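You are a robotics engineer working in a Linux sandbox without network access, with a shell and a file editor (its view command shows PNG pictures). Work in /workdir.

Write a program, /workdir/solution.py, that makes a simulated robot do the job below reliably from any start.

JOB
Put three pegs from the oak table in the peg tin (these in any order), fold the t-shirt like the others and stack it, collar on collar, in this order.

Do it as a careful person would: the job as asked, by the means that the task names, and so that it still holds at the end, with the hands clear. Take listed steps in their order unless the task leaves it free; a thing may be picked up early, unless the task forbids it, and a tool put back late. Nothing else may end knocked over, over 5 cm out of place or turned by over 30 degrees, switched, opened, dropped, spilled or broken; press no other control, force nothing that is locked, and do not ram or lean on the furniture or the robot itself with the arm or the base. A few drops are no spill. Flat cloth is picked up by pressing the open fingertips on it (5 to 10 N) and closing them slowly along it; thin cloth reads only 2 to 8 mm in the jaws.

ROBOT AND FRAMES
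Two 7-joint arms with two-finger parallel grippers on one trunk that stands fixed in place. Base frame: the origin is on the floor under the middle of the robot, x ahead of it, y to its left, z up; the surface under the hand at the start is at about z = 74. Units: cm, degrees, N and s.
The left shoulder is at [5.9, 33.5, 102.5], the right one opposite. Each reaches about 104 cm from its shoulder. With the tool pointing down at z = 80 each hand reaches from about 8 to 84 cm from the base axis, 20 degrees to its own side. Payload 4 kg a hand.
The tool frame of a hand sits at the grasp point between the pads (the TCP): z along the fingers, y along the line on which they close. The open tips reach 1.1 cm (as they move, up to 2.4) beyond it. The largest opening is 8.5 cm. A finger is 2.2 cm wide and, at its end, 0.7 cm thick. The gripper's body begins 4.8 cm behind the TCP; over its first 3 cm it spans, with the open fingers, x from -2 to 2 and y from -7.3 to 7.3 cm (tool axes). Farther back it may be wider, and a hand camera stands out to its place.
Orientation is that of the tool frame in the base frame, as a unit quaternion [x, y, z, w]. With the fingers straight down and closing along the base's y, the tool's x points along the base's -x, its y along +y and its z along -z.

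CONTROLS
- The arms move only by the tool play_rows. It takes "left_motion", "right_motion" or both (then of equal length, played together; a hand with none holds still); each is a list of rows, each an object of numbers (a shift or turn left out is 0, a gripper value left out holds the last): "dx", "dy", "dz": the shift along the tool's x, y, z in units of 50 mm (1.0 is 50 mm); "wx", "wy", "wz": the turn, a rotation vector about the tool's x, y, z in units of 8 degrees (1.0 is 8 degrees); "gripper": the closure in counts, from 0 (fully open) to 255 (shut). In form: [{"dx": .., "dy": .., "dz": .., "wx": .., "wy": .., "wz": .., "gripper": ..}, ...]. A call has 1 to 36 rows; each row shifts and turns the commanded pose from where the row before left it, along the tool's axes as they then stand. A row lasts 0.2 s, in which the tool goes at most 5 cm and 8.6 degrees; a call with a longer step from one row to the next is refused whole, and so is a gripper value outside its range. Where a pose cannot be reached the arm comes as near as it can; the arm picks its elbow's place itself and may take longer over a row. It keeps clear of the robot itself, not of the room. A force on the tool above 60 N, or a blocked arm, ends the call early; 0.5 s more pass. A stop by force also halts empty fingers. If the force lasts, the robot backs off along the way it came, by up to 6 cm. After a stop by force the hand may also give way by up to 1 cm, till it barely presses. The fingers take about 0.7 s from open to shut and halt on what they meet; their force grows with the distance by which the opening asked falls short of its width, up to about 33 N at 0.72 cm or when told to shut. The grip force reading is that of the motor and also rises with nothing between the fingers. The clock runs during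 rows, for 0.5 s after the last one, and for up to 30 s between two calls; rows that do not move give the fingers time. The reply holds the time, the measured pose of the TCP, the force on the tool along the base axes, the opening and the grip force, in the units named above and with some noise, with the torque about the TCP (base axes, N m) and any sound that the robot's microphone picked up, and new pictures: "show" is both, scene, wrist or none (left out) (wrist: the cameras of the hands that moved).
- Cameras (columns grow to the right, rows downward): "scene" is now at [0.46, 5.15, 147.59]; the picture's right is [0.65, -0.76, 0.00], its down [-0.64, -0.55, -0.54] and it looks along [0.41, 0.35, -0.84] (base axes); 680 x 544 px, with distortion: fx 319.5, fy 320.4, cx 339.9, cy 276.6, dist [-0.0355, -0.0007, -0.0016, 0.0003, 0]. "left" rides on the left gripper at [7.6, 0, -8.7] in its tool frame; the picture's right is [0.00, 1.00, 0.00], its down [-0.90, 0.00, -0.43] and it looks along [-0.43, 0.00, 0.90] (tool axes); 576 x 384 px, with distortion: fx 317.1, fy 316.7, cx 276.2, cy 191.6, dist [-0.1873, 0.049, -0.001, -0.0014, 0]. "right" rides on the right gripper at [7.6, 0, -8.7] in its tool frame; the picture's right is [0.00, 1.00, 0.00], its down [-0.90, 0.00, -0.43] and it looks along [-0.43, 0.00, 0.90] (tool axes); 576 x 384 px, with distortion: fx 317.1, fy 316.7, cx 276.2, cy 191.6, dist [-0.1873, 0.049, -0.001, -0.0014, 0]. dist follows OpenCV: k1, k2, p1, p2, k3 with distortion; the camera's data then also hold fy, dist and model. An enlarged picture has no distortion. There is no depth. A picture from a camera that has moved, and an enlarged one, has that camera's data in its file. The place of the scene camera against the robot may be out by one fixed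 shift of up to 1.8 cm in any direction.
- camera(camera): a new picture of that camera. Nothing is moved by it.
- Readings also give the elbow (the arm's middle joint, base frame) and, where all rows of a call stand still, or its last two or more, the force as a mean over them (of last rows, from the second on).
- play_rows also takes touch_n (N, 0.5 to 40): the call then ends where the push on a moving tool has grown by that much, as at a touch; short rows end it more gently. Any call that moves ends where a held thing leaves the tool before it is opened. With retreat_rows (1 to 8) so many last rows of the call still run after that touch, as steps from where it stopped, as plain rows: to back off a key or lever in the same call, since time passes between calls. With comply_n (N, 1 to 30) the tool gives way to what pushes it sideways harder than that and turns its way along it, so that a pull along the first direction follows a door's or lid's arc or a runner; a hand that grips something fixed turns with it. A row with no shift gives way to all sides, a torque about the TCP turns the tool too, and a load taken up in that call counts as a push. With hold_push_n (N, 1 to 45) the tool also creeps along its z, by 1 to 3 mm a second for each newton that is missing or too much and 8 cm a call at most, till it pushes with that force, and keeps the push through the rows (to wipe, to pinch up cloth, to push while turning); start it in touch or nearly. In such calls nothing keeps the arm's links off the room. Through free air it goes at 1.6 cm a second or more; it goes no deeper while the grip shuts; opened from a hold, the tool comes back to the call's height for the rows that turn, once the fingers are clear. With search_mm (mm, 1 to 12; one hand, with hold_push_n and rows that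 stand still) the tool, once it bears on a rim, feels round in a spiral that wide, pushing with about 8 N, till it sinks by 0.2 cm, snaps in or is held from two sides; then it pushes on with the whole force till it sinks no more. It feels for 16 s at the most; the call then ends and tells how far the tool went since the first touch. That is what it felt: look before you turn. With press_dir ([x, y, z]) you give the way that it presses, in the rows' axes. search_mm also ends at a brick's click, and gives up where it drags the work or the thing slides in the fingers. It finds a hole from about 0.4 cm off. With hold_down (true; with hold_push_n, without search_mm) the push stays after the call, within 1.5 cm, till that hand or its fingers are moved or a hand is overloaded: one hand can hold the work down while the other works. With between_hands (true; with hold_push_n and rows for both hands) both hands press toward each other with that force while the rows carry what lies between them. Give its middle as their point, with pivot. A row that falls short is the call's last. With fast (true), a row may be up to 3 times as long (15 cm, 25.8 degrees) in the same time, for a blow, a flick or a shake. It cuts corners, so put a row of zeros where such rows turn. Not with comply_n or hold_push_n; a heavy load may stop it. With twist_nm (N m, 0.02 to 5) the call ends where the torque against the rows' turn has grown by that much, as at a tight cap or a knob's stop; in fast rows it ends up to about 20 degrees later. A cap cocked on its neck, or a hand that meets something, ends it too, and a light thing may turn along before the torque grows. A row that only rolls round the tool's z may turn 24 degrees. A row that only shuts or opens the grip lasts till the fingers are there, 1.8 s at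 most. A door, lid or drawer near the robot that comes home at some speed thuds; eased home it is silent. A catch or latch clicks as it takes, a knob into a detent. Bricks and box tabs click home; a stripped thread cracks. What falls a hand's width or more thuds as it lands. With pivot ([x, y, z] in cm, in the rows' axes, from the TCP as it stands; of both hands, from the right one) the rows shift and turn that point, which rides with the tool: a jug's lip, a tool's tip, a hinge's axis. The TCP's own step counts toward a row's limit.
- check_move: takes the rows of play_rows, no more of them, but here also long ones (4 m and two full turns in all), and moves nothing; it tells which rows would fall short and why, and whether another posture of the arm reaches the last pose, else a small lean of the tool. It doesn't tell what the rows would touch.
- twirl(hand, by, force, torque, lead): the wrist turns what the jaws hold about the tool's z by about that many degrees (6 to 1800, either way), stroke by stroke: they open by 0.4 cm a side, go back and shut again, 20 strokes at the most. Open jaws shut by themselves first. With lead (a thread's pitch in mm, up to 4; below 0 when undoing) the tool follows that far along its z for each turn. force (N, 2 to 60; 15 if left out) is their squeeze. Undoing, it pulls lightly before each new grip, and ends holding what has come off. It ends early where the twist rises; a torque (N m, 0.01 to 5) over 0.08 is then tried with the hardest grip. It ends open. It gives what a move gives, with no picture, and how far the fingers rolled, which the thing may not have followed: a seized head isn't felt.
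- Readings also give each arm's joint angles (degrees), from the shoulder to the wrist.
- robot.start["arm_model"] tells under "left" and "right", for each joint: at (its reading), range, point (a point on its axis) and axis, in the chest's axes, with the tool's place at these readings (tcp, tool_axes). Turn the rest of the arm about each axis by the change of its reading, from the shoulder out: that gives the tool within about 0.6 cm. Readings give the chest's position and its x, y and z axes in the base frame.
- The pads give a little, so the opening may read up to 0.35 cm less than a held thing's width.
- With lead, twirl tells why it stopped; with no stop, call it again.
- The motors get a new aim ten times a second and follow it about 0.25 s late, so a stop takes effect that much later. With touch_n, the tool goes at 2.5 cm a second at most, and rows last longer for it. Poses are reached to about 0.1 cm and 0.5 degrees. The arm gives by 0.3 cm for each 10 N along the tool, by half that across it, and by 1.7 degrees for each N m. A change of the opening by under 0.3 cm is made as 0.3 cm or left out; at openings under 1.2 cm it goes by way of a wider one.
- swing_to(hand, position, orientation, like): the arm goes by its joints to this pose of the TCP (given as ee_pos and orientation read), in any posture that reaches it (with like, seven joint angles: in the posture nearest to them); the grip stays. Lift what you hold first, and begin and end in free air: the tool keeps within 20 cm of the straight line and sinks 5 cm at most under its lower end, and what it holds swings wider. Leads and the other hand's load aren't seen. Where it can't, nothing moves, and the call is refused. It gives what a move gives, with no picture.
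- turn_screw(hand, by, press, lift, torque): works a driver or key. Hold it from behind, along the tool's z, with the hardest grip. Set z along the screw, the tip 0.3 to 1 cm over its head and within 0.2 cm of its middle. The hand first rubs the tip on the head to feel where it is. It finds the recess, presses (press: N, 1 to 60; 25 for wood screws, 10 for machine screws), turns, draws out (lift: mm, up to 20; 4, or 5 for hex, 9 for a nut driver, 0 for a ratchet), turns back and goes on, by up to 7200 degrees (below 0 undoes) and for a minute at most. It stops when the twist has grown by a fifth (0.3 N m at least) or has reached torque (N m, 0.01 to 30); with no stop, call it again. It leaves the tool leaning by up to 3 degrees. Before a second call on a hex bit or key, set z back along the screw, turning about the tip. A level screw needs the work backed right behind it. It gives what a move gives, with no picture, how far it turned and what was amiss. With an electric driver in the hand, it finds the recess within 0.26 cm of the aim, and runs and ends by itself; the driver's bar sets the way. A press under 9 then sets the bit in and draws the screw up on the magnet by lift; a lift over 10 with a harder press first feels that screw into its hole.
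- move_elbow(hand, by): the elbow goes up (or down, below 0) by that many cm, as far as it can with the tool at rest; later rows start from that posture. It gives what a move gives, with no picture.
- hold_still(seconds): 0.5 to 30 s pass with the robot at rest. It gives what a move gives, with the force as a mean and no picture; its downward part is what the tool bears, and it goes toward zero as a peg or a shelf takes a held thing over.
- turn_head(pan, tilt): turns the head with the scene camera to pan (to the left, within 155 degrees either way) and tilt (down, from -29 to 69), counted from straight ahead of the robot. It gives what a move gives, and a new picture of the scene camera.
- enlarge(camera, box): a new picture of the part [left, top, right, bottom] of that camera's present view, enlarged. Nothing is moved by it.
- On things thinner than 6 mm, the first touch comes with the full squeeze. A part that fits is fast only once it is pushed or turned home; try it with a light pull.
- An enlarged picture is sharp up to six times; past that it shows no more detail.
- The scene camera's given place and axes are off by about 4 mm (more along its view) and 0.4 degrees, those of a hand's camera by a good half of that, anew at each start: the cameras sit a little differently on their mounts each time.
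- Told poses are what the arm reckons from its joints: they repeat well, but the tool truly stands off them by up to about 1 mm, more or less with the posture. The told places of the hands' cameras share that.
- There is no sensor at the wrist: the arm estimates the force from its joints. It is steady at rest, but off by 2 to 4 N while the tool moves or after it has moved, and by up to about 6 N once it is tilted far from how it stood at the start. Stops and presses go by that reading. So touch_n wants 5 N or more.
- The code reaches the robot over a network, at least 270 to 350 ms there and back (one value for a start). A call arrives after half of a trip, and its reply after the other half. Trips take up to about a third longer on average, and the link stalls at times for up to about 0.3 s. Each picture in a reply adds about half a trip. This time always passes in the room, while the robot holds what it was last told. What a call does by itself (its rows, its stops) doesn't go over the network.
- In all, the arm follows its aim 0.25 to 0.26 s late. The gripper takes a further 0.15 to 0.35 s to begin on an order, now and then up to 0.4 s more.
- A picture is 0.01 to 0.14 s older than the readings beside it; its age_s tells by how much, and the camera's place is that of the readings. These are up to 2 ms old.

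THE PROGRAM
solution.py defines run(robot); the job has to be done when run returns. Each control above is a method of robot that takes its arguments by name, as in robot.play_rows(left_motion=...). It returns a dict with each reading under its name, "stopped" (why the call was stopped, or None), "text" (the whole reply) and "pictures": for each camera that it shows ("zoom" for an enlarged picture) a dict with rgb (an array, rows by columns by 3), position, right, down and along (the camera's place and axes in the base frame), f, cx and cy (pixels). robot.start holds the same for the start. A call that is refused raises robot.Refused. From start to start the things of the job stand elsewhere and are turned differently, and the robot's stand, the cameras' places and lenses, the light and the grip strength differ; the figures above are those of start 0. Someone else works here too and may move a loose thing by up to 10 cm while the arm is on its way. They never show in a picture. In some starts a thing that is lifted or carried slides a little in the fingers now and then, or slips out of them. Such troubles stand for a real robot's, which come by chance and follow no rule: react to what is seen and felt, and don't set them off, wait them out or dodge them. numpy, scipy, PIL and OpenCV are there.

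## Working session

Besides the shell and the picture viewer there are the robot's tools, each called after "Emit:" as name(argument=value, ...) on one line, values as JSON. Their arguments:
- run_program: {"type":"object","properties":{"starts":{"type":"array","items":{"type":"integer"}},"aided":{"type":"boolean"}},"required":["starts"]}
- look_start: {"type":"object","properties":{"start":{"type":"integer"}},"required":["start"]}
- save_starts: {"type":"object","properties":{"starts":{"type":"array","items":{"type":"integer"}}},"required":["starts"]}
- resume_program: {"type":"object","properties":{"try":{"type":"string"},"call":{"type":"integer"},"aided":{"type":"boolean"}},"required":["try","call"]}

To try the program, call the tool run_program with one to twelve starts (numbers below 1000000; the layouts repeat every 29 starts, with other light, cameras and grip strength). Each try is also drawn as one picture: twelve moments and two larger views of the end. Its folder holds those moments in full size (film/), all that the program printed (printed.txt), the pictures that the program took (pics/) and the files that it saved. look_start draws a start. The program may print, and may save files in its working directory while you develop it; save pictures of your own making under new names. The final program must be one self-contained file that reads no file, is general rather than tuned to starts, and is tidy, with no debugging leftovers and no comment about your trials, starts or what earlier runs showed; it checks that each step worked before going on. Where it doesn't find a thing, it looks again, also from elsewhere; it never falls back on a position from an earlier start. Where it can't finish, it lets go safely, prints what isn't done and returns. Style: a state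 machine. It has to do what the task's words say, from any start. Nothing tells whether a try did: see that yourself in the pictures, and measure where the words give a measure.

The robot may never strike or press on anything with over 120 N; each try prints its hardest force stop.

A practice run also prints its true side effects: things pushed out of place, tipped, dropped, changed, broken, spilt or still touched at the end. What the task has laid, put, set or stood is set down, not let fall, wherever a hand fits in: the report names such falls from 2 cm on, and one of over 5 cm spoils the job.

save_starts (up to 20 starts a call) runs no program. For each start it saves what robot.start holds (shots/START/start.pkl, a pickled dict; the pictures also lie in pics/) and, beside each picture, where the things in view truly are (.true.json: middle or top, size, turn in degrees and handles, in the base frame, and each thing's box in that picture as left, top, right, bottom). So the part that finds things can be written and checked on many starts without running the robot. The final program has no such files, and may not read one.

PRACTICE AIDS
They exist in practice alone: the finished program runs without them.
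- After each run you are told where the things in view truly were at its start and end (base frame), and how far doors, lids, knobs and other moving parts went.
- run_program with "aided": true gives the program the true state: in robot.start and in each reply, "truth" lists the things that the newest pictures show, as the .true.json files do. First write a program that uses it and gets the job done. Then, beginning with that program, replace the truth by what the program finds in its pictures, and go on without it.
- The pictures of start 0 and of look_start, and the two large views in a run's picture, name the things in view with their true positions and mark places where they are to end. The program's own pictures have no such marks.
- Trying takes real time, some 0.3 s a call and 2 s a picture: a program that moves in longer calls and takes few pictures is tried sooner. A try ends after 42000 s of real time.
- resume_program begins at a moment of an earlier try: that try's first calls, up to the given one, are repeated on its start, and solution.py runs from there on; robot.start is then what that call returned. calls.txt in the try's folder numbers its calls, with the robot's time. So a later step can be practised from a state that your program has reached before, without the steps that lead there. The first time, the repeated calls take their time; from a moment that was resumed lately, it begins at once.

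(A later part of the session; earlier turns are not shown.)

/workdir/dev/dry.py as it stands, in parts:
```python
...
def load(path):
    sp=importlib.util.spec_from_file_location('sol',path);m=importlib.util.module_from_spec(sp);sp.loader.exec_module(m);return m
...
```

```bash
cd /workdir && cat dev/cloth.py dev/dry.py dev/trace.py dev/balls.py dev/balls2.py dev/load.py dev/kin.py dev/mk.sh; cat dev/rec2.py
```

```text
"""Offline two-layer t-shirt model (XPBD) and a z-buffer."""
import numpy as np,cv2
from scipy.spatial import Delaunay
from jit import Kernel
@Kernel
def broad(X:'V',n:'i',T:'I',nt:'i',head:'I',nxt:'I',C:'I',S:'F',cap:'i',rad:'f',Wt:'F',U:'V',th:'f',O:'V'):
    for i in range(32768): head[i]=-1
    for i in range(n):
        p=X[i]*0.5
        k=(floor(p.x)&31)+(floor(p.y)&31)*32+(floor(p.z)&31)*1024
        nxt[i]=head[k];head[k]=i
    m=0
    for t in range(nt):
        ia=T[t*3];ib=T[t*3+1];ic=T[t*3+2];a=X[ia];b=X[ib];c=X[ic]
        lo=(min(a,min(b,c))-rad)*0.5;hi=(max(a,max(b,c))+rad)*0.5
        e1=b-a;e2=c-a;nn=cross(e1,e2);A=sqrt(dot(nn,nn))+0.000001;nn=nn/A
        gv=cross(e2,nn)/A;gw=cross(nn,e1)/A;tol=-0.6*rad;fx=Wt[ia]+Wt[ib]+Wt[ic]
        x0=floor(lo.x);x1=min(floor(hi.x),x0+6)+1;y0=floor(lo.y);y1=min(floor(hi.y),y0+6)+1;z0=floor(lo.z);z1=min(floor(hi.z),z0+6)+1
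        for z in range(z0,z1):
            for y in range(y0,y1):
                for x in range(x0,x1):
                    i=head[(x&31)+(y&31)*32+(z&31)*1024]
                    while i>=0:
                        d=X[i]-a;h=dot(d,nn)
                        if abs(h)<rad:
                            v=dot(d,gv);w=dot(d,gw)
                            if min(min(v,w),1.0-v-w)>tol and i!=ia and i!=ib and i!=ic and m<cap:
                                if Wt[i]>0.0 or fx>2.5:
                                    q=U[i]-(U[ia]+U[ib]+U[ic])*0.33333
                                    if dot(q,q)>3.0 or abs(q.z)>0.1:
                                        C[m*2]=i;C[m*2+1]=t
                                        d=O[i]-O[ia];g=dot(d,cross(O[ib]-O[ia],O[ic]-O[ia]))
                                        if abs(h)>0.4*th: g=h
                                        S[m]=1.0
                                        if g<0.0: S[m]=-1.0
                                        m+=1
                        i=nxt[i]
    return m
@Kernel
def substeps(X:'V',P:'V',Vv:'V',Wt:'F',D:'V',n:'i',E:'I',L:'F',ne:'i',B:'I',K:'V',KA:'F',nb:'i',T:'I',nt:'i',G:'V',C:'I',S:'F',nc:'i',BX:'V',nbx:'i',ns:'i',h:'f',th:'f',mu:'f',mus:'f',drag:'f',visc:'f',N:'V',nd:'f',hit:'I',cs:'f',cz:'f'):
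    gr=vec(0.0,0.0,-981.0)*h
    for s in range(ns):
        for i in range(n):
            x=X[i];P[i]=x
            if Wt[i]>0.0:
                v=Vv[i]*(1.0-drag*h)+gr;q=dot(v,N[i]);v=v-N[i]*q*min(0.5,h*nd*(abs(q)+20.0));X[i]=x+v*h
            else: X[i]=x+D[i]
        for e in range(nb):
            i0=B[e*4];i1=B[e*4+1];i2=B[e*4+2];i3=B[e*4+3];k=K[e]
            c=(X[i0]*k.x+X[i1]*k.y+X[i2]*k.z+X[i3]*k.w)*KA[e]
            X[i0]-=c*k.x*Wt[i0];X[i1]-=c*k.y*Wt[i1];X[i2]-=c*k.z*Wt[i2];X[i3]-=c*k.w*Wt[i3]
        for e in range(ne):
            i0=E[e*2];i1=E[e*2+1];w0=Wt[i0];w1=Wt[i1];a=X[i0];b=X[i1];d=b-a
            q=1.0-L[e]/sqrt(dot(d,d)+0.000001)
            q=max(q,q*cs)
            c=(d*q+(d-P[i1]+P[i0])*visc)/(w0+w1+0.0001)
            X[i0]=a+c*w0;X[i1]=b-c*w1
        if s&1==0:
            for t in range(nt):
                a=X[T[t*3]];e1=X[T[t*3+1]]-a;e2=X[T[t*3+2]]-a;nn=cross(e1,e2);A=1.0/(sqrt(dot(nn,nn))+0.000001);nn=nn*A
                G[t*3]=nn;G[t*3+1]=cross(e2,nn)*A;G[t*3+2]=cross(nn,e1)*A
        for j in range(nc):
            i=C[j*2];t=C[j*2+1]*3;ia=T[t];d=X[i]-X[ia];nn=G[t]*S[j];pen=th-dot(d,nn)
            if pen>0.0:
                bv=dot(d,G[t+1]);bw=dot(d,G[t+2]);bu=1.0-bv-bw
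                if min(min(bv,bw),bu)>-0.06:
                    ib=T[t+1];ic=T[t+2];pen=min(pen,max(cz,0.012-0.0016*X[i].z))
                    r=X[i]-P[i]-(X[ia]-P[ia])*bu-(X[ib]-P[ib])*bv-(X[ic]-P[ic])*bw
                    r=r-nn*dot(r,nn);fr=mus*max(0.05,min(1.0,2.0-0.2*X[i].z))
                    c=(nn*pen-r*min(1.0,fr*pen/sqrt(dot(r,r)+0.000000000001)))/(Wt[i]+Wt[ia]*bu*bu+Wt[ib]*bv*bv+Wt[ic]*bw*bw+0.05)
                    X[i]+=c*Wt[i];X[ia]-=c*bu*Wt[ia];X[ib]-=c*bv*Wt[ib];X[ic]-=c*bw*Wt[ic]
        for i in range(n):
            x=X[i]
            if Wt[i]>0.0:
                for j in range(nbx):
                    d=x-BX[j*3];sz=BX[j*3+1];pz=sz.z-abs(d.z)
                    if pz>0.0:
                        ax=BX[j*3+2];lx=dot(d,ax);ay=vec(-ax.y,ax.x,0.0);ly=dot(d,ay);px=sz.x-abs(lx);py=sz.y-abs(ly)
                        if px>0.0 and py>0.0:
                            hit[j]+=1;nn=vec(0.0,0.0,1.0);pen=pz
                            if j==0:
                                if px<pen: pen=px;nn=ax*(lx/abs(lx))
                                if py<pen: pen=py;nn=ay*(ly/abs(ly))
                                if d.z<0.0 and pen==pz: nn=-nn
                            else:
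                                pen=sz.z-d.z
                                if px<pen: pen=px;nn=ax*(lx/abs(lx))
                                if py<pen: pen=py;nn=ay*(ly/abs(ly))
                            pen=min(pen,0.1);r=x-P[i];r=r-nn*dot(r,nn)
                            x=x+nn*pen-r*min(1.0,mu*pen/sqrt(dot(r,r)+0.000000000001))
                X[i]=x
            v=(x-P[i])/h;Vv[i]=v*min(1.0,250.0/sqrt(dot(v,v)+0.000001))
    return 0
@Kernel
def raster(Q:'V',A:'V',T:'I',nt:'i',Z:'F',O:'V',ID:'I',W:'i',H:'i',base:'i'):
    for t in range(nt):
        a=Q[T[t*3]];b=Q[T[t*3+1]];c=Q[T[t*3+2]];lo=min(a,min(b,c));hi=max(a,max(b,c))
        if lo.z<=0.0: continue
        e1=b-a;e2=c-a;ar=e1.x*e2.y-e1.y*e2.x
        if abs(ar)<0.000001: continue
        for y in range(max(0,floor(lo.y)),min(H,floor(hi.y)+2)):
            for x in range(max(0,floor(lo.x)),min(W,floor(hi.x)+2)):
                dx=float(x)-a.x;dy=float(y)-a.y;v=(dx*e2.y-dy*e2.x)/ar;w=(e1.x*dy-e1.y*dx)/ar;u=1.0-v-w
                if min(u,min(v,w))>=-0.0001:
                    z=a.z*u+b.z*v+c.z*w;k=y*W+x
                    if z>Z[k]:
                        Z[k]=z;O[k]=A[T[t*3]]*u+A[T[t*3+1]]*v+A[T[t*3+2]]*w;ID[k]=base+t
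    return 0
# right half of the outline, from the neck's middle to the hem's middle; 1 = the edge from this point on is sewn
HALF=[((0,-2),0),((5.5,0),1),((6.8,-1.9),1),((15.5,-5.8),1),((26.5,-12),0),((21.3,-21),1),((17.3,-20.2),1),((17.4,-49.5),0),((0,-49.5),0)]
PAR=dict(h=1/1600,th=.24,mu=.7,mus=.8,drag=1.5,visc=.05,bend=.003,nd=.05,step=1.4,cs=.2,cz=.003)
def v4(a): return np.ascontiguousarray(np.pad(np.asarray(a,np.float32),((0,0),(0,4-np.shape(a)[1]))))
class Cloth:
    def __init__(s,half=None,**par):
        s.par=p=dict(PAR,**par);st=p['step'];half=half or HALF
        ring=half[:-1]+[((-half[i][0][0],half[i][0][1]),half[i-1][1]) for i in range(len(half)-1,0,-1)]
        s.poly=poly=np.array([r[0] for r in ring],np.float32);pts=[];sew=[];key=[]
        for i,(a,sw) in enumerate(ring):
            a=np.array(a,float);b=poly[(i+1)%len(ring)];n=max(1,round(np.linalg.norm(b-a)/st));key.append(len(pts))
            for j in range(n): pts.append(a+(b-a)*j/n);sew.append(sw or (j==0 and ring[i-1][1]))
        for r,y in enumerate(np.arange(poly[:,1].min()+st*.866,0,st*.866)):
            for x in (np.arange(-30,31)+.5*(r%2))*st:
                if cv2.pointPolygonTest(poly,(float(x),float(y)),True)>.55*st: pts.append((x,y));sew.append(0)
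        pts=np.array(pts,float);sew=np.array(sew,bool);T=Delaunay(pts).simplices
        e1,e2=pts[T[:,1]]-pts[T[:,0]],pts[T[:,2]]-pts[T[:,0]];ar=e1[:,0]*e2[:,1]-e1[:,1]*e2[:,0]
        T=T[(np.abs(ar)>.05)&np.array([cv2.pointPolygonTest(poly,tuple(map(float,c)),False)>0 for c in pts[T].mean(1)])]
        n=len(pts);back=np.arange(n);back[~sew]=n+np.arange((~sew).sum())
        s.uv=np.vstack([pts,pts[~sew]]);s.side=np.r_[np.where(sew,0,1),-np.ones((~sew).sum())];s.n=len(s.uv)
        s.nf=len(T);s.T=np.ascontiguousarray(np.vstack([T,back[T][:,::-1]]),np.int32)
        i3=int(np.argmax(poly[:,0]));ih=len(half)-2
        s.keys=[key[len(ring)-ih],key[ih],key[len(ring)-i3],key[i3],key[0]]
        s.keys[0],s.keys[1]=s.keys[1],s.keys[0];s.keys[2],s.keys[3]=s.keys[2],s.keys[3]
        ed={}
        for t,tri in enumerate(s.T):
            for j in range(3): ed.setdefault(tuple(sorted((tri[j],tri[(j+1)%3]))),[]).append((tri[(j+2)%3],t<s.nf))
        rs=np.random.RandomState(0);E=np.array(list(ed),np.int32);s.E=np.ascontiguousarray(E[rs.permutation(len(E))]);s.L=np.linalg.norm(s.uv[s.E[:,0]]-s.uv[s.E[:,1]],axis=1).astype('f')
        B=[];K=[]
        for (a,b),o in ed.items():
            for f in (True,False):
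                q=[v for v,ff in o if ff==f]
                if len(q)==2:
                    ids=[a,b]+q;k=np.linalg.svd(np.vstack([s.uv[ids].T,np.ones(4)]))[2][-1];B.append(ids);K.append(k)
        o=rs.permutation(len(B));s.B=np.ascontiguousarray(np.array(B,np.int32)[o]);s.K=np.ascontiguousarray(np.array(K,'f')[o]);s.KA=np.full(len(B),p['bend']/(1+p['bend']),'f')
        s.U=v4(np.c_[s.uv,s.side*.2]);s.X=v4(np.c_[s.uv,.1+p['th']*(s.side+1)/2]);s.P=s.X.copy();s.O=s.X.copy();s.V=s.X*0;s.D=s.X*0;s.N=s.X*0;s.W=np.ones(s.n,'f')
        s.head=np.zeros(32768,np.int32);s.nxt=np.zeros(s.n,np.int32);s.C=np.zeros(120000,np.int32);s.S=np.zeros(60000,'f');s.G=np.zeros((len(s.T)*3,4),'f');s.hit=np.zeros(8,np.int32)
        s.boxes([((0,0,-1.5),(200,200,1.5),0)])
    def boxes(s,L): s.BX=v4([v for c,z,a in L for v in (c,np.add(z,.1),(np.cos(a),np.sin(a),0))])
    def normals(s):
        X=s.X[:,:3];f=np.cross(X[s.T[:,1]]-X[s.T[:,0]],X[s.T[:,2]]-X[s.T[:,0]]);f[s.nf:]*=-1
        N=np.stack([np.bincount(s.T.ravel(),np.repeat(f[:,k],3),s.n) for k in range(3)],1);return N/(np.linalg.norm(N,axis=1)[:,None]+1e-9)
    def step(s,dt,idx=None,to=None):
        p=s.par;k=8;m=max(1,round(dt/p['h']/k));s.W[:]=1;s.N[:,:3]=s.normals()
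        if idx is not None and len(idx): s.W[idx]=0;s.D[idx,:3]=(to-s.X[idx,:3])/(m*k)
        for _ in range(m):
            s.nc=broad(s.X,s.n,s.T,len(s.T),s.head,s.nxt,s.C,s.S,60000,p['th']+.3,s.W,s.U,p['th'],s.O);s.O[:]=s.X
            substeps(s.X,s.P,s.V,s.W,s.D,s.n,s.E,s.L,len(s.E),s.B,s.K,s.KA,len(s.B),s.T,len(s.T),s.G,s.C,s.S,s.nc,s.BX,len(s.BX)//3,k,p['h'],p['th'],p['mu'],p['mus'],p['drag'],p['visc'],s.N,p['nd'],s.hit,p['cs'],p['cz'])
def view(c,mode='top',sc=4,W=300,H=300,org=(0,0,0)):
    X=c.X[:,:3]-org;N=c.normals()
    Q=np.c_[W/2+X[:,0]*sc,H/2-X[:,1]*sc,200+X[:,2]] if mode=='top' else np.c_[W/2+X[:,0]*sc,H-10-X[:,2]*sc,200-X[:,1]]
    sh=.45+.55*np.abs(N@([.3,.3,.9] if mode=='top' else [.3,-.8,.5]))
    Z=np.zeros(W*H,'f');O=np.zeros((W*H,4),'f');ID=np.full(W*H,-1,np.int32);raster(v4(Q),v4(np.c_[c.uv,sh]),c.T,len(c.T),Z,O,ID,W,H,0)
    col=np.where((ID<c.nf)[:,None],np.where(((O[:,1]<-18.5)&(O[:,1]>-44.4)&(abs(O[:,0])<12.5)&((O[:,1]+44.3)%2.44<1.))[:,None],(200,90,70),(255,255,255)),(215,240,240))*O[:,2:3]
    return np.where((ID>=0)[:,None],col,(60,110,170)).reshape(H,W,3).astype(np.uint8)
import sys,os,time,importlib.util,traceback
sys.path.insert(0,'/workdir/dev')
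from fake import *
def load(path):
    sp=importlib.util.spec_from_file_location('sol',path);m=importlib.util.module_from_spec(sp);sp.loader.exec_module(m);return m
def one(start):
    d=f'/workdir/tmp/dry{start}';os.makedirs(d,exist_ok=True);t=time.time();f=Fake(start);os.chdir(d)
    f.key={19:53.8,20:52.4,16:50.5,21:53.3,17:57.8,7:54.7}[start]
    def striped():
        X=f.c.X[:,:3];T=f.c.T[:f.c.nf];return np.cross(X[T[:,1]]-X[T[:,0]],X[T[:,2]]-X[T[:,0]])[:,2].sum()>0
    f.striped=striped
    try: load('/workdir/solution.py').run(f)
    except Exception: traceback.print_exc()
    print(start,'t',round(f.t),'active',round(f.active),'real',round(time.time()-t),f.notes,flush=True);return f.film
if __name__=='__main__':
    from multiprocessing import Pool
    F=Pool(2).map(one,list(map(int,sys.argv[1:])),1);n=max(map(len,F));cols=7 if n<=14 else 8
    im=np.vstack([sheet(f,cols) for f in F if f]);cv2.imwrite('/workdir/tmp/a.png',im)

# ---- development only: log every call
import time as _time, pickle as _pickle
_LOG=open('log.txt','w');_T0=_time.time();_N=[0]
def log(*a): print(*a,file=_LOG,flush=True)
_plain=Arms.call
def _traced(self,control,**k):
    r=_plain(self,control,**k);_N[0]+=1
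    if any(p for p in r.get('pictures',{}).values()): _pickle.dump(dict(self.now,pictures=r['pictures']),open(f'st{_N[0]:03d}.pkl','wb'))
    n=len(k.get('left_motion',k.get('right_motion',[])))
    if 'left_ee_pos' in r:
        log(f"#{_N[0]} {control}{n or ''} {[a for a in k if not a.endswith('motion')] if n else ''} t={r['t']} real={_time.time()-_T0:.0f}",*[f"{h[0]}:{self.tip(h).round(1).tolist()} ln{np.degrees(np.arccos(min(1,-self.axes(h).apply(UP)[2]))):.0f} j3={r[h+'_joint angles'][2]:.0f} F{r[h+'_contact_force']} o{r[h+'_opening']}" for h in HANDS if not n or h+'_motion' in k],(r['stopped'] or '')[:70])
        ex=[l for l in r['text'].split('\n') if l and not l.startswith(('t:','left_','right_','chest','head','left joints','right joints','stopped in'))]
        if ex: log('    ',ex)
    else: log(f"#{_N[0]} {control}")
    return r
Arms.call=_traced
import sys;sys.path.insert(0,'/workdir/dev')
from fake import *
def one(i):
    c=CL.Cloth();make_ball(c,np.random.RandomState(i));c.X[:,:2]-=c.X[:,:2].mean(0);k=c.keys[3]
    near=np.linalg.norm(c.X[:,:2]-c.X[k,:2]*.88,axis=1)<2.6;far=np.linalg.norm(c.uv[near]-c.uv[k],axis=1).max()
    return c.X,far,CL.view(c,W=150,H=150)
if __name__=='__main__':
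    from multiprocessing import Pool
    R=Pool(2).map(one,range(24));G=[r for r in R if r[1]<11];print(len(G));np.save('/workdir/dev/balls_all.npy',[r[0] for r in R])
import sys;sys.path.insert(0,'/workdir/dev')
from fake import *
A=np.load('/workdir/dev/balls_all.npy')
def one(i):
    c=CL.Cloth();c.X[:]=A[i];c.O[:]=c.X;k=c.keys[3];u=c.X[k,:2]/np.linalg.norm(c.X[k,:2]);idx=np.where(np.linalg.norm(c.uv-c.uv[k],axis=1)<1)[0]
    for j in range(50):
        c.step(.05,idx,c.X[idx,:3]+[*(u*.5),(.4-c.X[k,2])*.2])
        near=np.linalg.norm(c.X[:,:2]-(c.X[k,:2]-u*2),axis=1)<3.5
        if np.linalg.norm(c.uv[near]-c.uv[k],axis=1).max()<11: break
    for j in range(12): c.step(.05)
    c.X[:,:2]-=c.X[:,:2].mean(0)
    return c.X,np.linalg.norm(c.X[k,:2]),CL.view(c,W=150,H=150)
if __name__=='__main__':
    from multiprocessing import Pool
    R=Pool(2).map(one,range(24));G=[r for r in R if r[1]<18];print(len(G));np.save('/workdir/dev/balls.npy',[r[0] for r in G])
    cv2.imwrite('/workdir/tmp/b.png',sheet([r[2] for r in G],12))
import sys,glob,json,pickle,cv2,numpy as np,os
def pic(f):
    c=json.load(open(f[:-4]+'.json'));c['rgb']=cv2.imread(f)[...,::-1].copy();return c
def build(*names):
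    g={}
    exec(''.join(open(f'/workdir/src/{n}.py').read() for n in names),g);return g
def sheet(ims,cols):
    H=max(i.shape[0] for i in ims);W=max(i.shape[1] for i in ims);ims=[np.pad(i,((0,H-i.shape[0]),(0,W-i.shape[1]),(0,0))) for i in ims]
    ims=ims+[ims[0]*0]*(-len(ims)%cols);return np.vstack([np.hstack(ims[i:i+cols]) for i in range(0,len(ims),cols)])
def label(im,t): im=np.ascontiguousarray(im);cv2.putText(im,str(t),(3,13),0,.45,(0,255,255),1);return im
"""Cloth with free-floating pinches, for trying recipes."""
import sys;sys.path.insert(0,'/workdir/dev')
import cloth as CL,numpy as np,cv2
V=lambda *a:np.array(a,float)
class Rig:
    def __init__(s,**par):
        s.c=CL.Cloth(**par);s.H=[];s.ims=[];s.wait(.3)
    def wait(s,T):
        for i in range(int(T/.05+.5)): s.go()
    def go(s):
        if s.H: s.c.step(.05,np.concatenate([h['i'] for h in s.H]),np.vstack([h['p']+(h['l0']+(h['l1']-h['l0'])*h['f'])@h['R'].T for h in s.H]))
        else: s.c.step(.05)
    @staticmethod
    def R(a): a=np.radians(a);return np.array([[np.sin(a),np.cos(a),0],[-np.cos(a),np.sin(a),0],[0,0,1]])
    def pinch(s,P,closing,w=4,z=0):
        for p,a in zip(P,closing):
            p=V(*p,z+.3);R=s.R(a);l=(s.c.X[:,:3]-p)@R;i=np.where((abs(l[:,1])<w/2+.1)&(abs(l[:,0])<1.2)&(l[:,2]<4)&(l[:,2]>-1))[0];l0=l[i];l1=l0.copy();l1[:,1]*=.14
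            z0=np.minimum(l0[:,2],1.2)*.5
            l1[:,2]=z0+.1+np.maximum(w/2-abs(l0[:,1])-.3,0)*.9;l1[:,1]+=np.clip(l0[:,1],-.6,.6)*z0*.5
            s.H.append(dict(i=i,l0=l0,l1=l1,p=p,R=R,a=a,f=0))
        for f in np.linspace(0,1,14):
            for h in s.H: h['f']=f
            s.go()
    def move(s,P,v=23,turn=0):
        P=[V(*p) for p in P];p0=[h['p'] for h in s.H];a0=[h['a'] for h in s.H];n=max(3,int(max(np.linalg.norm(a-b) for a,b in zip(P,p0))/v/.05))
        for k in range(1,n+1):
            for h,a,b,t in zip(s.H,p0,P,a0): h['p']=a+(b-a)*k/n;h['a']=t+turn*k/n;h['R']=s.R(h['a'])
            s.go()
    def release(s): s.wait(.3);s.H=[];s.wait(1.2)
    def snap(s,under=False,side=None,org=(0,-25,0)):
        c=s.c;X=c.X.copy()
        if side=='x': c.X[:,0],c.X[:,1]=X[:,1]-org[1],-X[:,0]+org[0];im=CL.view(c,'side',4,260,260)
        elif side: im=CL.view(c,'side',4,260,260,org)
        else:
            if under: c.X[:,2]*=-1
            im=CL.view(c,'top',4,260,260,org)
        c.X[:]=X;s.ims.append(im)
def sheet(rows):
    n=max(map(len,rows));return np.vstack([np.hstack(r+[r[0]*0]*(n-len(r))) for r in rows])
#!/bin/bash
cat /workdir/dev/lib0.py - > /workdir/solution.py
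from kin import *
from multiprocessing import Pool
import os
def strip(par):
    r=Rig(**par);fn='/workdir/tmp/strip%s.npy'%('_'.join(map(str,par.values())))
    if os.path.exists(fn): r.c.X[:]=np.load(fn);r.c.O[:]=r.c.X;r.c.V[:]=0;return r
    a=10.3;tp=1.2;S,Hm=-5.2,-48;H=18
    r.pinch([(-a+tp,S),(-a,Hm)],[0,0]);both=lambda x,z:[(x+tp,S+.7,z),(x,Hm-.7,z)]
    r.move(both(-a+H*.9,H));r.wait(.3);r.move(both(-a+H*.9-4,H-2));r.move(both(-a,2.5));r.move(both(-a-2,.8));r.release()
    e=r.c.X[abs(r.c.uv[:,1]+35)<5,0].min();x=e+2*a-.3;H=15
    r.pinch([(x-tp,S),(x,Hm)],[0,0]);f=lambda t,dz=0,dx=0:[(x-tp-H*.95*t+dx,S+.7,H*t+dz),(x-H*.95*t+dx,Hm-.7,H*t+dz)]
    r.move(f(1));r.wait(.3);r.move(f(.85,0,1));r.move(f(.1,.8));r.move(f(0,.8,-.3));r.release();np.save(fn,r.c.X);return r
def run(o):
    r=strip(o.get('par',{}));r.snap()
    m=abs(r.c.uv[:,1]+25)<4;x0,x1=r.c.X[m,0].min(),r.c.X[m,0].max();y=r.c.X[:,1].max()-25.3;ins=4.5;xm=(x0+x1)/2
    def lay(g,y,dr=0):
        r.move(g(y,28));r.move(g(y+14,28));r.wait(.6);r.snap(side='y');r.move(g(y+10,23));r.move(g(y-12,3));r.move(g(y-14-dr,1.5));r.release();r.snap()
    if o['m']=='one': r.pinch([(xm,y)],[90],w=o.get('w',4.5));lay(lambda y,z:[(xm,y,z)],y)
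    else:
        r.pinch([(x0+ins,y),(x1-ins,y)],[90,90],w=4.5);lay(lambda y,z:[(x0+ins-.3,y,z),(x1-ins+.3,y,z)],y)
        X=r.c.X;xm=(X[:,0].min()+X[:,0].max())/2;y=X[:,1].min()+o.get('ins',2);r.pinch([(xm,y)],[90],w=o.get('w',5));r.move([(xm,y+12,14)]);r.move([(xm,y+14,28)]);lay(lambda y,z:[(xm,y,z)],y+14)
    r.snap(under=True);X=r.c.X;print(o,np.ptp(X[:,:3],axis=0).round(1),flush=True);return r.ims
if __name__=='__main__':
    O=eval(sys.argv[1]);cv2.imwrite('tmp/a.png',sheet(Pool(2).map(run,O,1)))
```

```bash
cd /workdir && ls runs && ls runs/008_7 2>/dev/null | head -50; python3 - <<'E'
import pickle,glob,numpy as np
d=sorted(glob.glob('runs/008*'))[0]
for f in sorted(glob.glob(d+'/st*.pkl'))[:5]:
    s=pickle.load(open(f,'rb'))
    for k,p in s['pictures'].items():
        print(f,k,{a:(b.shape if a=='rgb' else b) for a,b in p.items()}, s['head pan, tilt'])
s=pickle.load(open('shots/0/start.pkl','rb'))
print(s.keys())
for k,p in s['pictures'].items():
    print(k,{a:(b.shape if a=='rgb' else b) for a,b in p.items()}, s['head pan, tilt'])
E
```

```text
003_start0
004_start20
005_start0
005_start1
005_start18
005_start2
005_start22
005_start23
005_start24
005_start26
005_start3
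005_start5
005_start6
005_start9
006_start13
006_start14
006_start17
006_start19
006_start20
006_start7
007_start16
007_start17
007_start19
007_start20
007_start21
007_start7
008_start16
008_start17
008_start19
008_start20
008_start21
008_start7
runs/008_start16/st003.pkl scene {'position': array([  2.67,   0.72, 147.95]), 'right': array([ 0.0867, -0.9962,  0.    ]), 'down': array([-0.817 , -0.0711, -0.5723]), 'along': array([ 0.5701,  0.0496, -0.82  ]), 'f': 296.2, 'cx': 339.9, 'cy': 276.6, 'fy': 297.0, 'dist': array([-0.0355, -0.0007, -0.0016,  0.0003,  0.    ]), 'model': 'radial', 'age_s': 0.091, 'rgb': (544, 680, 3)} [5.0, 55.1]
runs/008_start16/st004.pkl scene {'position': array([  2.67,   0.72, 147.95]), 'right': array([ 0.0869, -0.9962,  0.    ]), 'down': array([-0.8169, -0.0712, -0.5723]), 'along': array([ 0.5702,  0.0497, -0.82  ]), 'f': 296.2, 'cx': 339.9, 'cy': 276.6, 'fy': 297.0, 'dist': array([-0.0355, -0.0007, -0.0016,  0.0003,  0.    ]), 'model': 'radial', 'age_s': 0.092, 'rgb': (544, 680, 3)} [5.0, 55.1]
runs/008_start16/st005.pkl scene {'position': array([  2.66,   0.72, 147.95]), 'right': array([ 0.0868, -0.9962,  0.    ]), 'down': array([-0.8169, -0.0712, -0.5723]), 'along': array([ 0.5702,  0.0497, -0.82  ]), 'f': 296.2, 'cx': 339.9, 'cy': 276.6, 'fy': 297.0, 'dist': array([-0.0355, -0.0007, -0.0016,  0.0003,  0.    ]), 'model': 'radial', 'age_s': 0.101, 'rgb': (544, 680, 3)} [5.0, 55.1]
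runs/008_start16/st005.pkl left {'position': array([ 33.5 ,  -9.5 , 102.06]), 'right': array([-0.8377, -0.5461, -0.0041]), 'down': array([-0.4939,  0.7544,  0.4324]), 'along': array([-0.2331,  0.3643, -0.9016]), 'f': 317.1, 'cx': 276.2, 'cy': 191.6, 'fy': 316.7, 'dist': array([-0.1873,  0.049 , -0.001 , -0.0014,  0.    ]), 'model': 'radial', 'age_s': 0.108, 'rgb': (384, 576, 3)} [5.0, 55.1]
runs/008_start16/st008.pkl left {'position': array([ 28.73, -31.09,  97.13]), 'right': array([-0.9903,  0.1388, -0.0043]), 'down': array([0.1233, 0.8933, 0.4322]), 'along': array([ 0.0639,  0.4276, -0.9018]), 'f': 317.1, 'cx': 276.2, 'cy': 191.6, 'fy': 316.7, 'dist': array([-0.1873,  0.049 , -0.001 , -0.0014,  0.    ]), 'model': 'radial', 'age_s': 0.09, 'rgb': (384, 576, 3)} [5.0, 55.1]
runs/008_start16/st015.pkl scene {'position': array([  2.67,   0.73, 147.95]), 'right': array([ 0.087 , -0.9962,  0.    ]), 'down': array([-0.8169, -0.0713, -0.5723]), 'along': array([ 0.5701,  0.0498, -0.82  ]), 'f': 296.2, 'cx': 339.9, 'cy': 276.6, 'fy': 297.0, 'dist': array([-0.0355, -0.0007, -0.0016,  0.0003,  0.    ]), 'model': 'radial', 'age_s': 0.08, 'rgb': (544, 680, 3)} [5.0, 55.1]
dict_keys(['stopped', 'text', 't', 'left_ee_pos', 'left_orientation', 'left_contact_force', 'left_ft_torque', 'left_opening', 'left_finger_force', 'left_joint angles', 'left_elbow', 'right_ee_pos', 'right_orientation', 'right_contact_force', 'right_ft_torque', 'right_opening', 'right_finger_force', 'right_joint angles', 'right_elbow', 'chest position', 'chest axes', 'head pan, tilt', 'pictures', 'arm_model'])
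scene {'position': array([  0.46,   5.15, 147.59]), 'right': array([ 0.6471, -0.7624,  0.    ]), 'down': array([-0.644 , -0.5467, -0.5352]), 'along': array([ 0.408 ,  0.3463, -0.8448]), 'f': 319.5, 'cx': 339.9, 'cy': 276.6, 'fy': 320.4, 'dist': array([-0.0355, -0.0007, -0.0016,  0.0003,  0.    ]), 'model': 'radial', 'age_s': 0.046, 'rgb': (544, 680, 3)} [40.3, 57.6]
right {'position': array([ 29.55,   5.74, 118.2 ]), 'right': array([-1.e-04,  1.e+00,  3.e-04]), 'down': array([ 0.9022, -0.    ,  0.4313]), 'along': array([ 4.313e-01,  4.000e-04, -9.022e-01]), 'f': 317.1, 'cx': 276.2, 'cy': 191.6, 'fy': 316.7, 'dist': array([-0.1873,  0.049 , -0.001 , -0.0014,  0.    ]), 'model': 'radial', 'age_s': 0.047, 'rgb': (384, 576, 3)} [40.3, 57.6]
left {'position': array([ 27.1 ,  52.16, 112.63]), 'right': array([ 1.9e-03,  1.0e+00, -2.0e-04]), 'down': array([ 0.9021, -0.0016,  0.4316]), 'along': array([ 0.4316, -0.001 , -0.9021]), 'f': 317.1, 'cx': 276.2, 'cy': 191.6, 'fy': 316.7, 'dist': array([-0.1873,  0.049 , -0.001 , -0.0014,  0.    ]), 'model': 'radial', 'age_s': 0.048, 'rgb': (384, 576, 3)} [40.3, 57.6]
```

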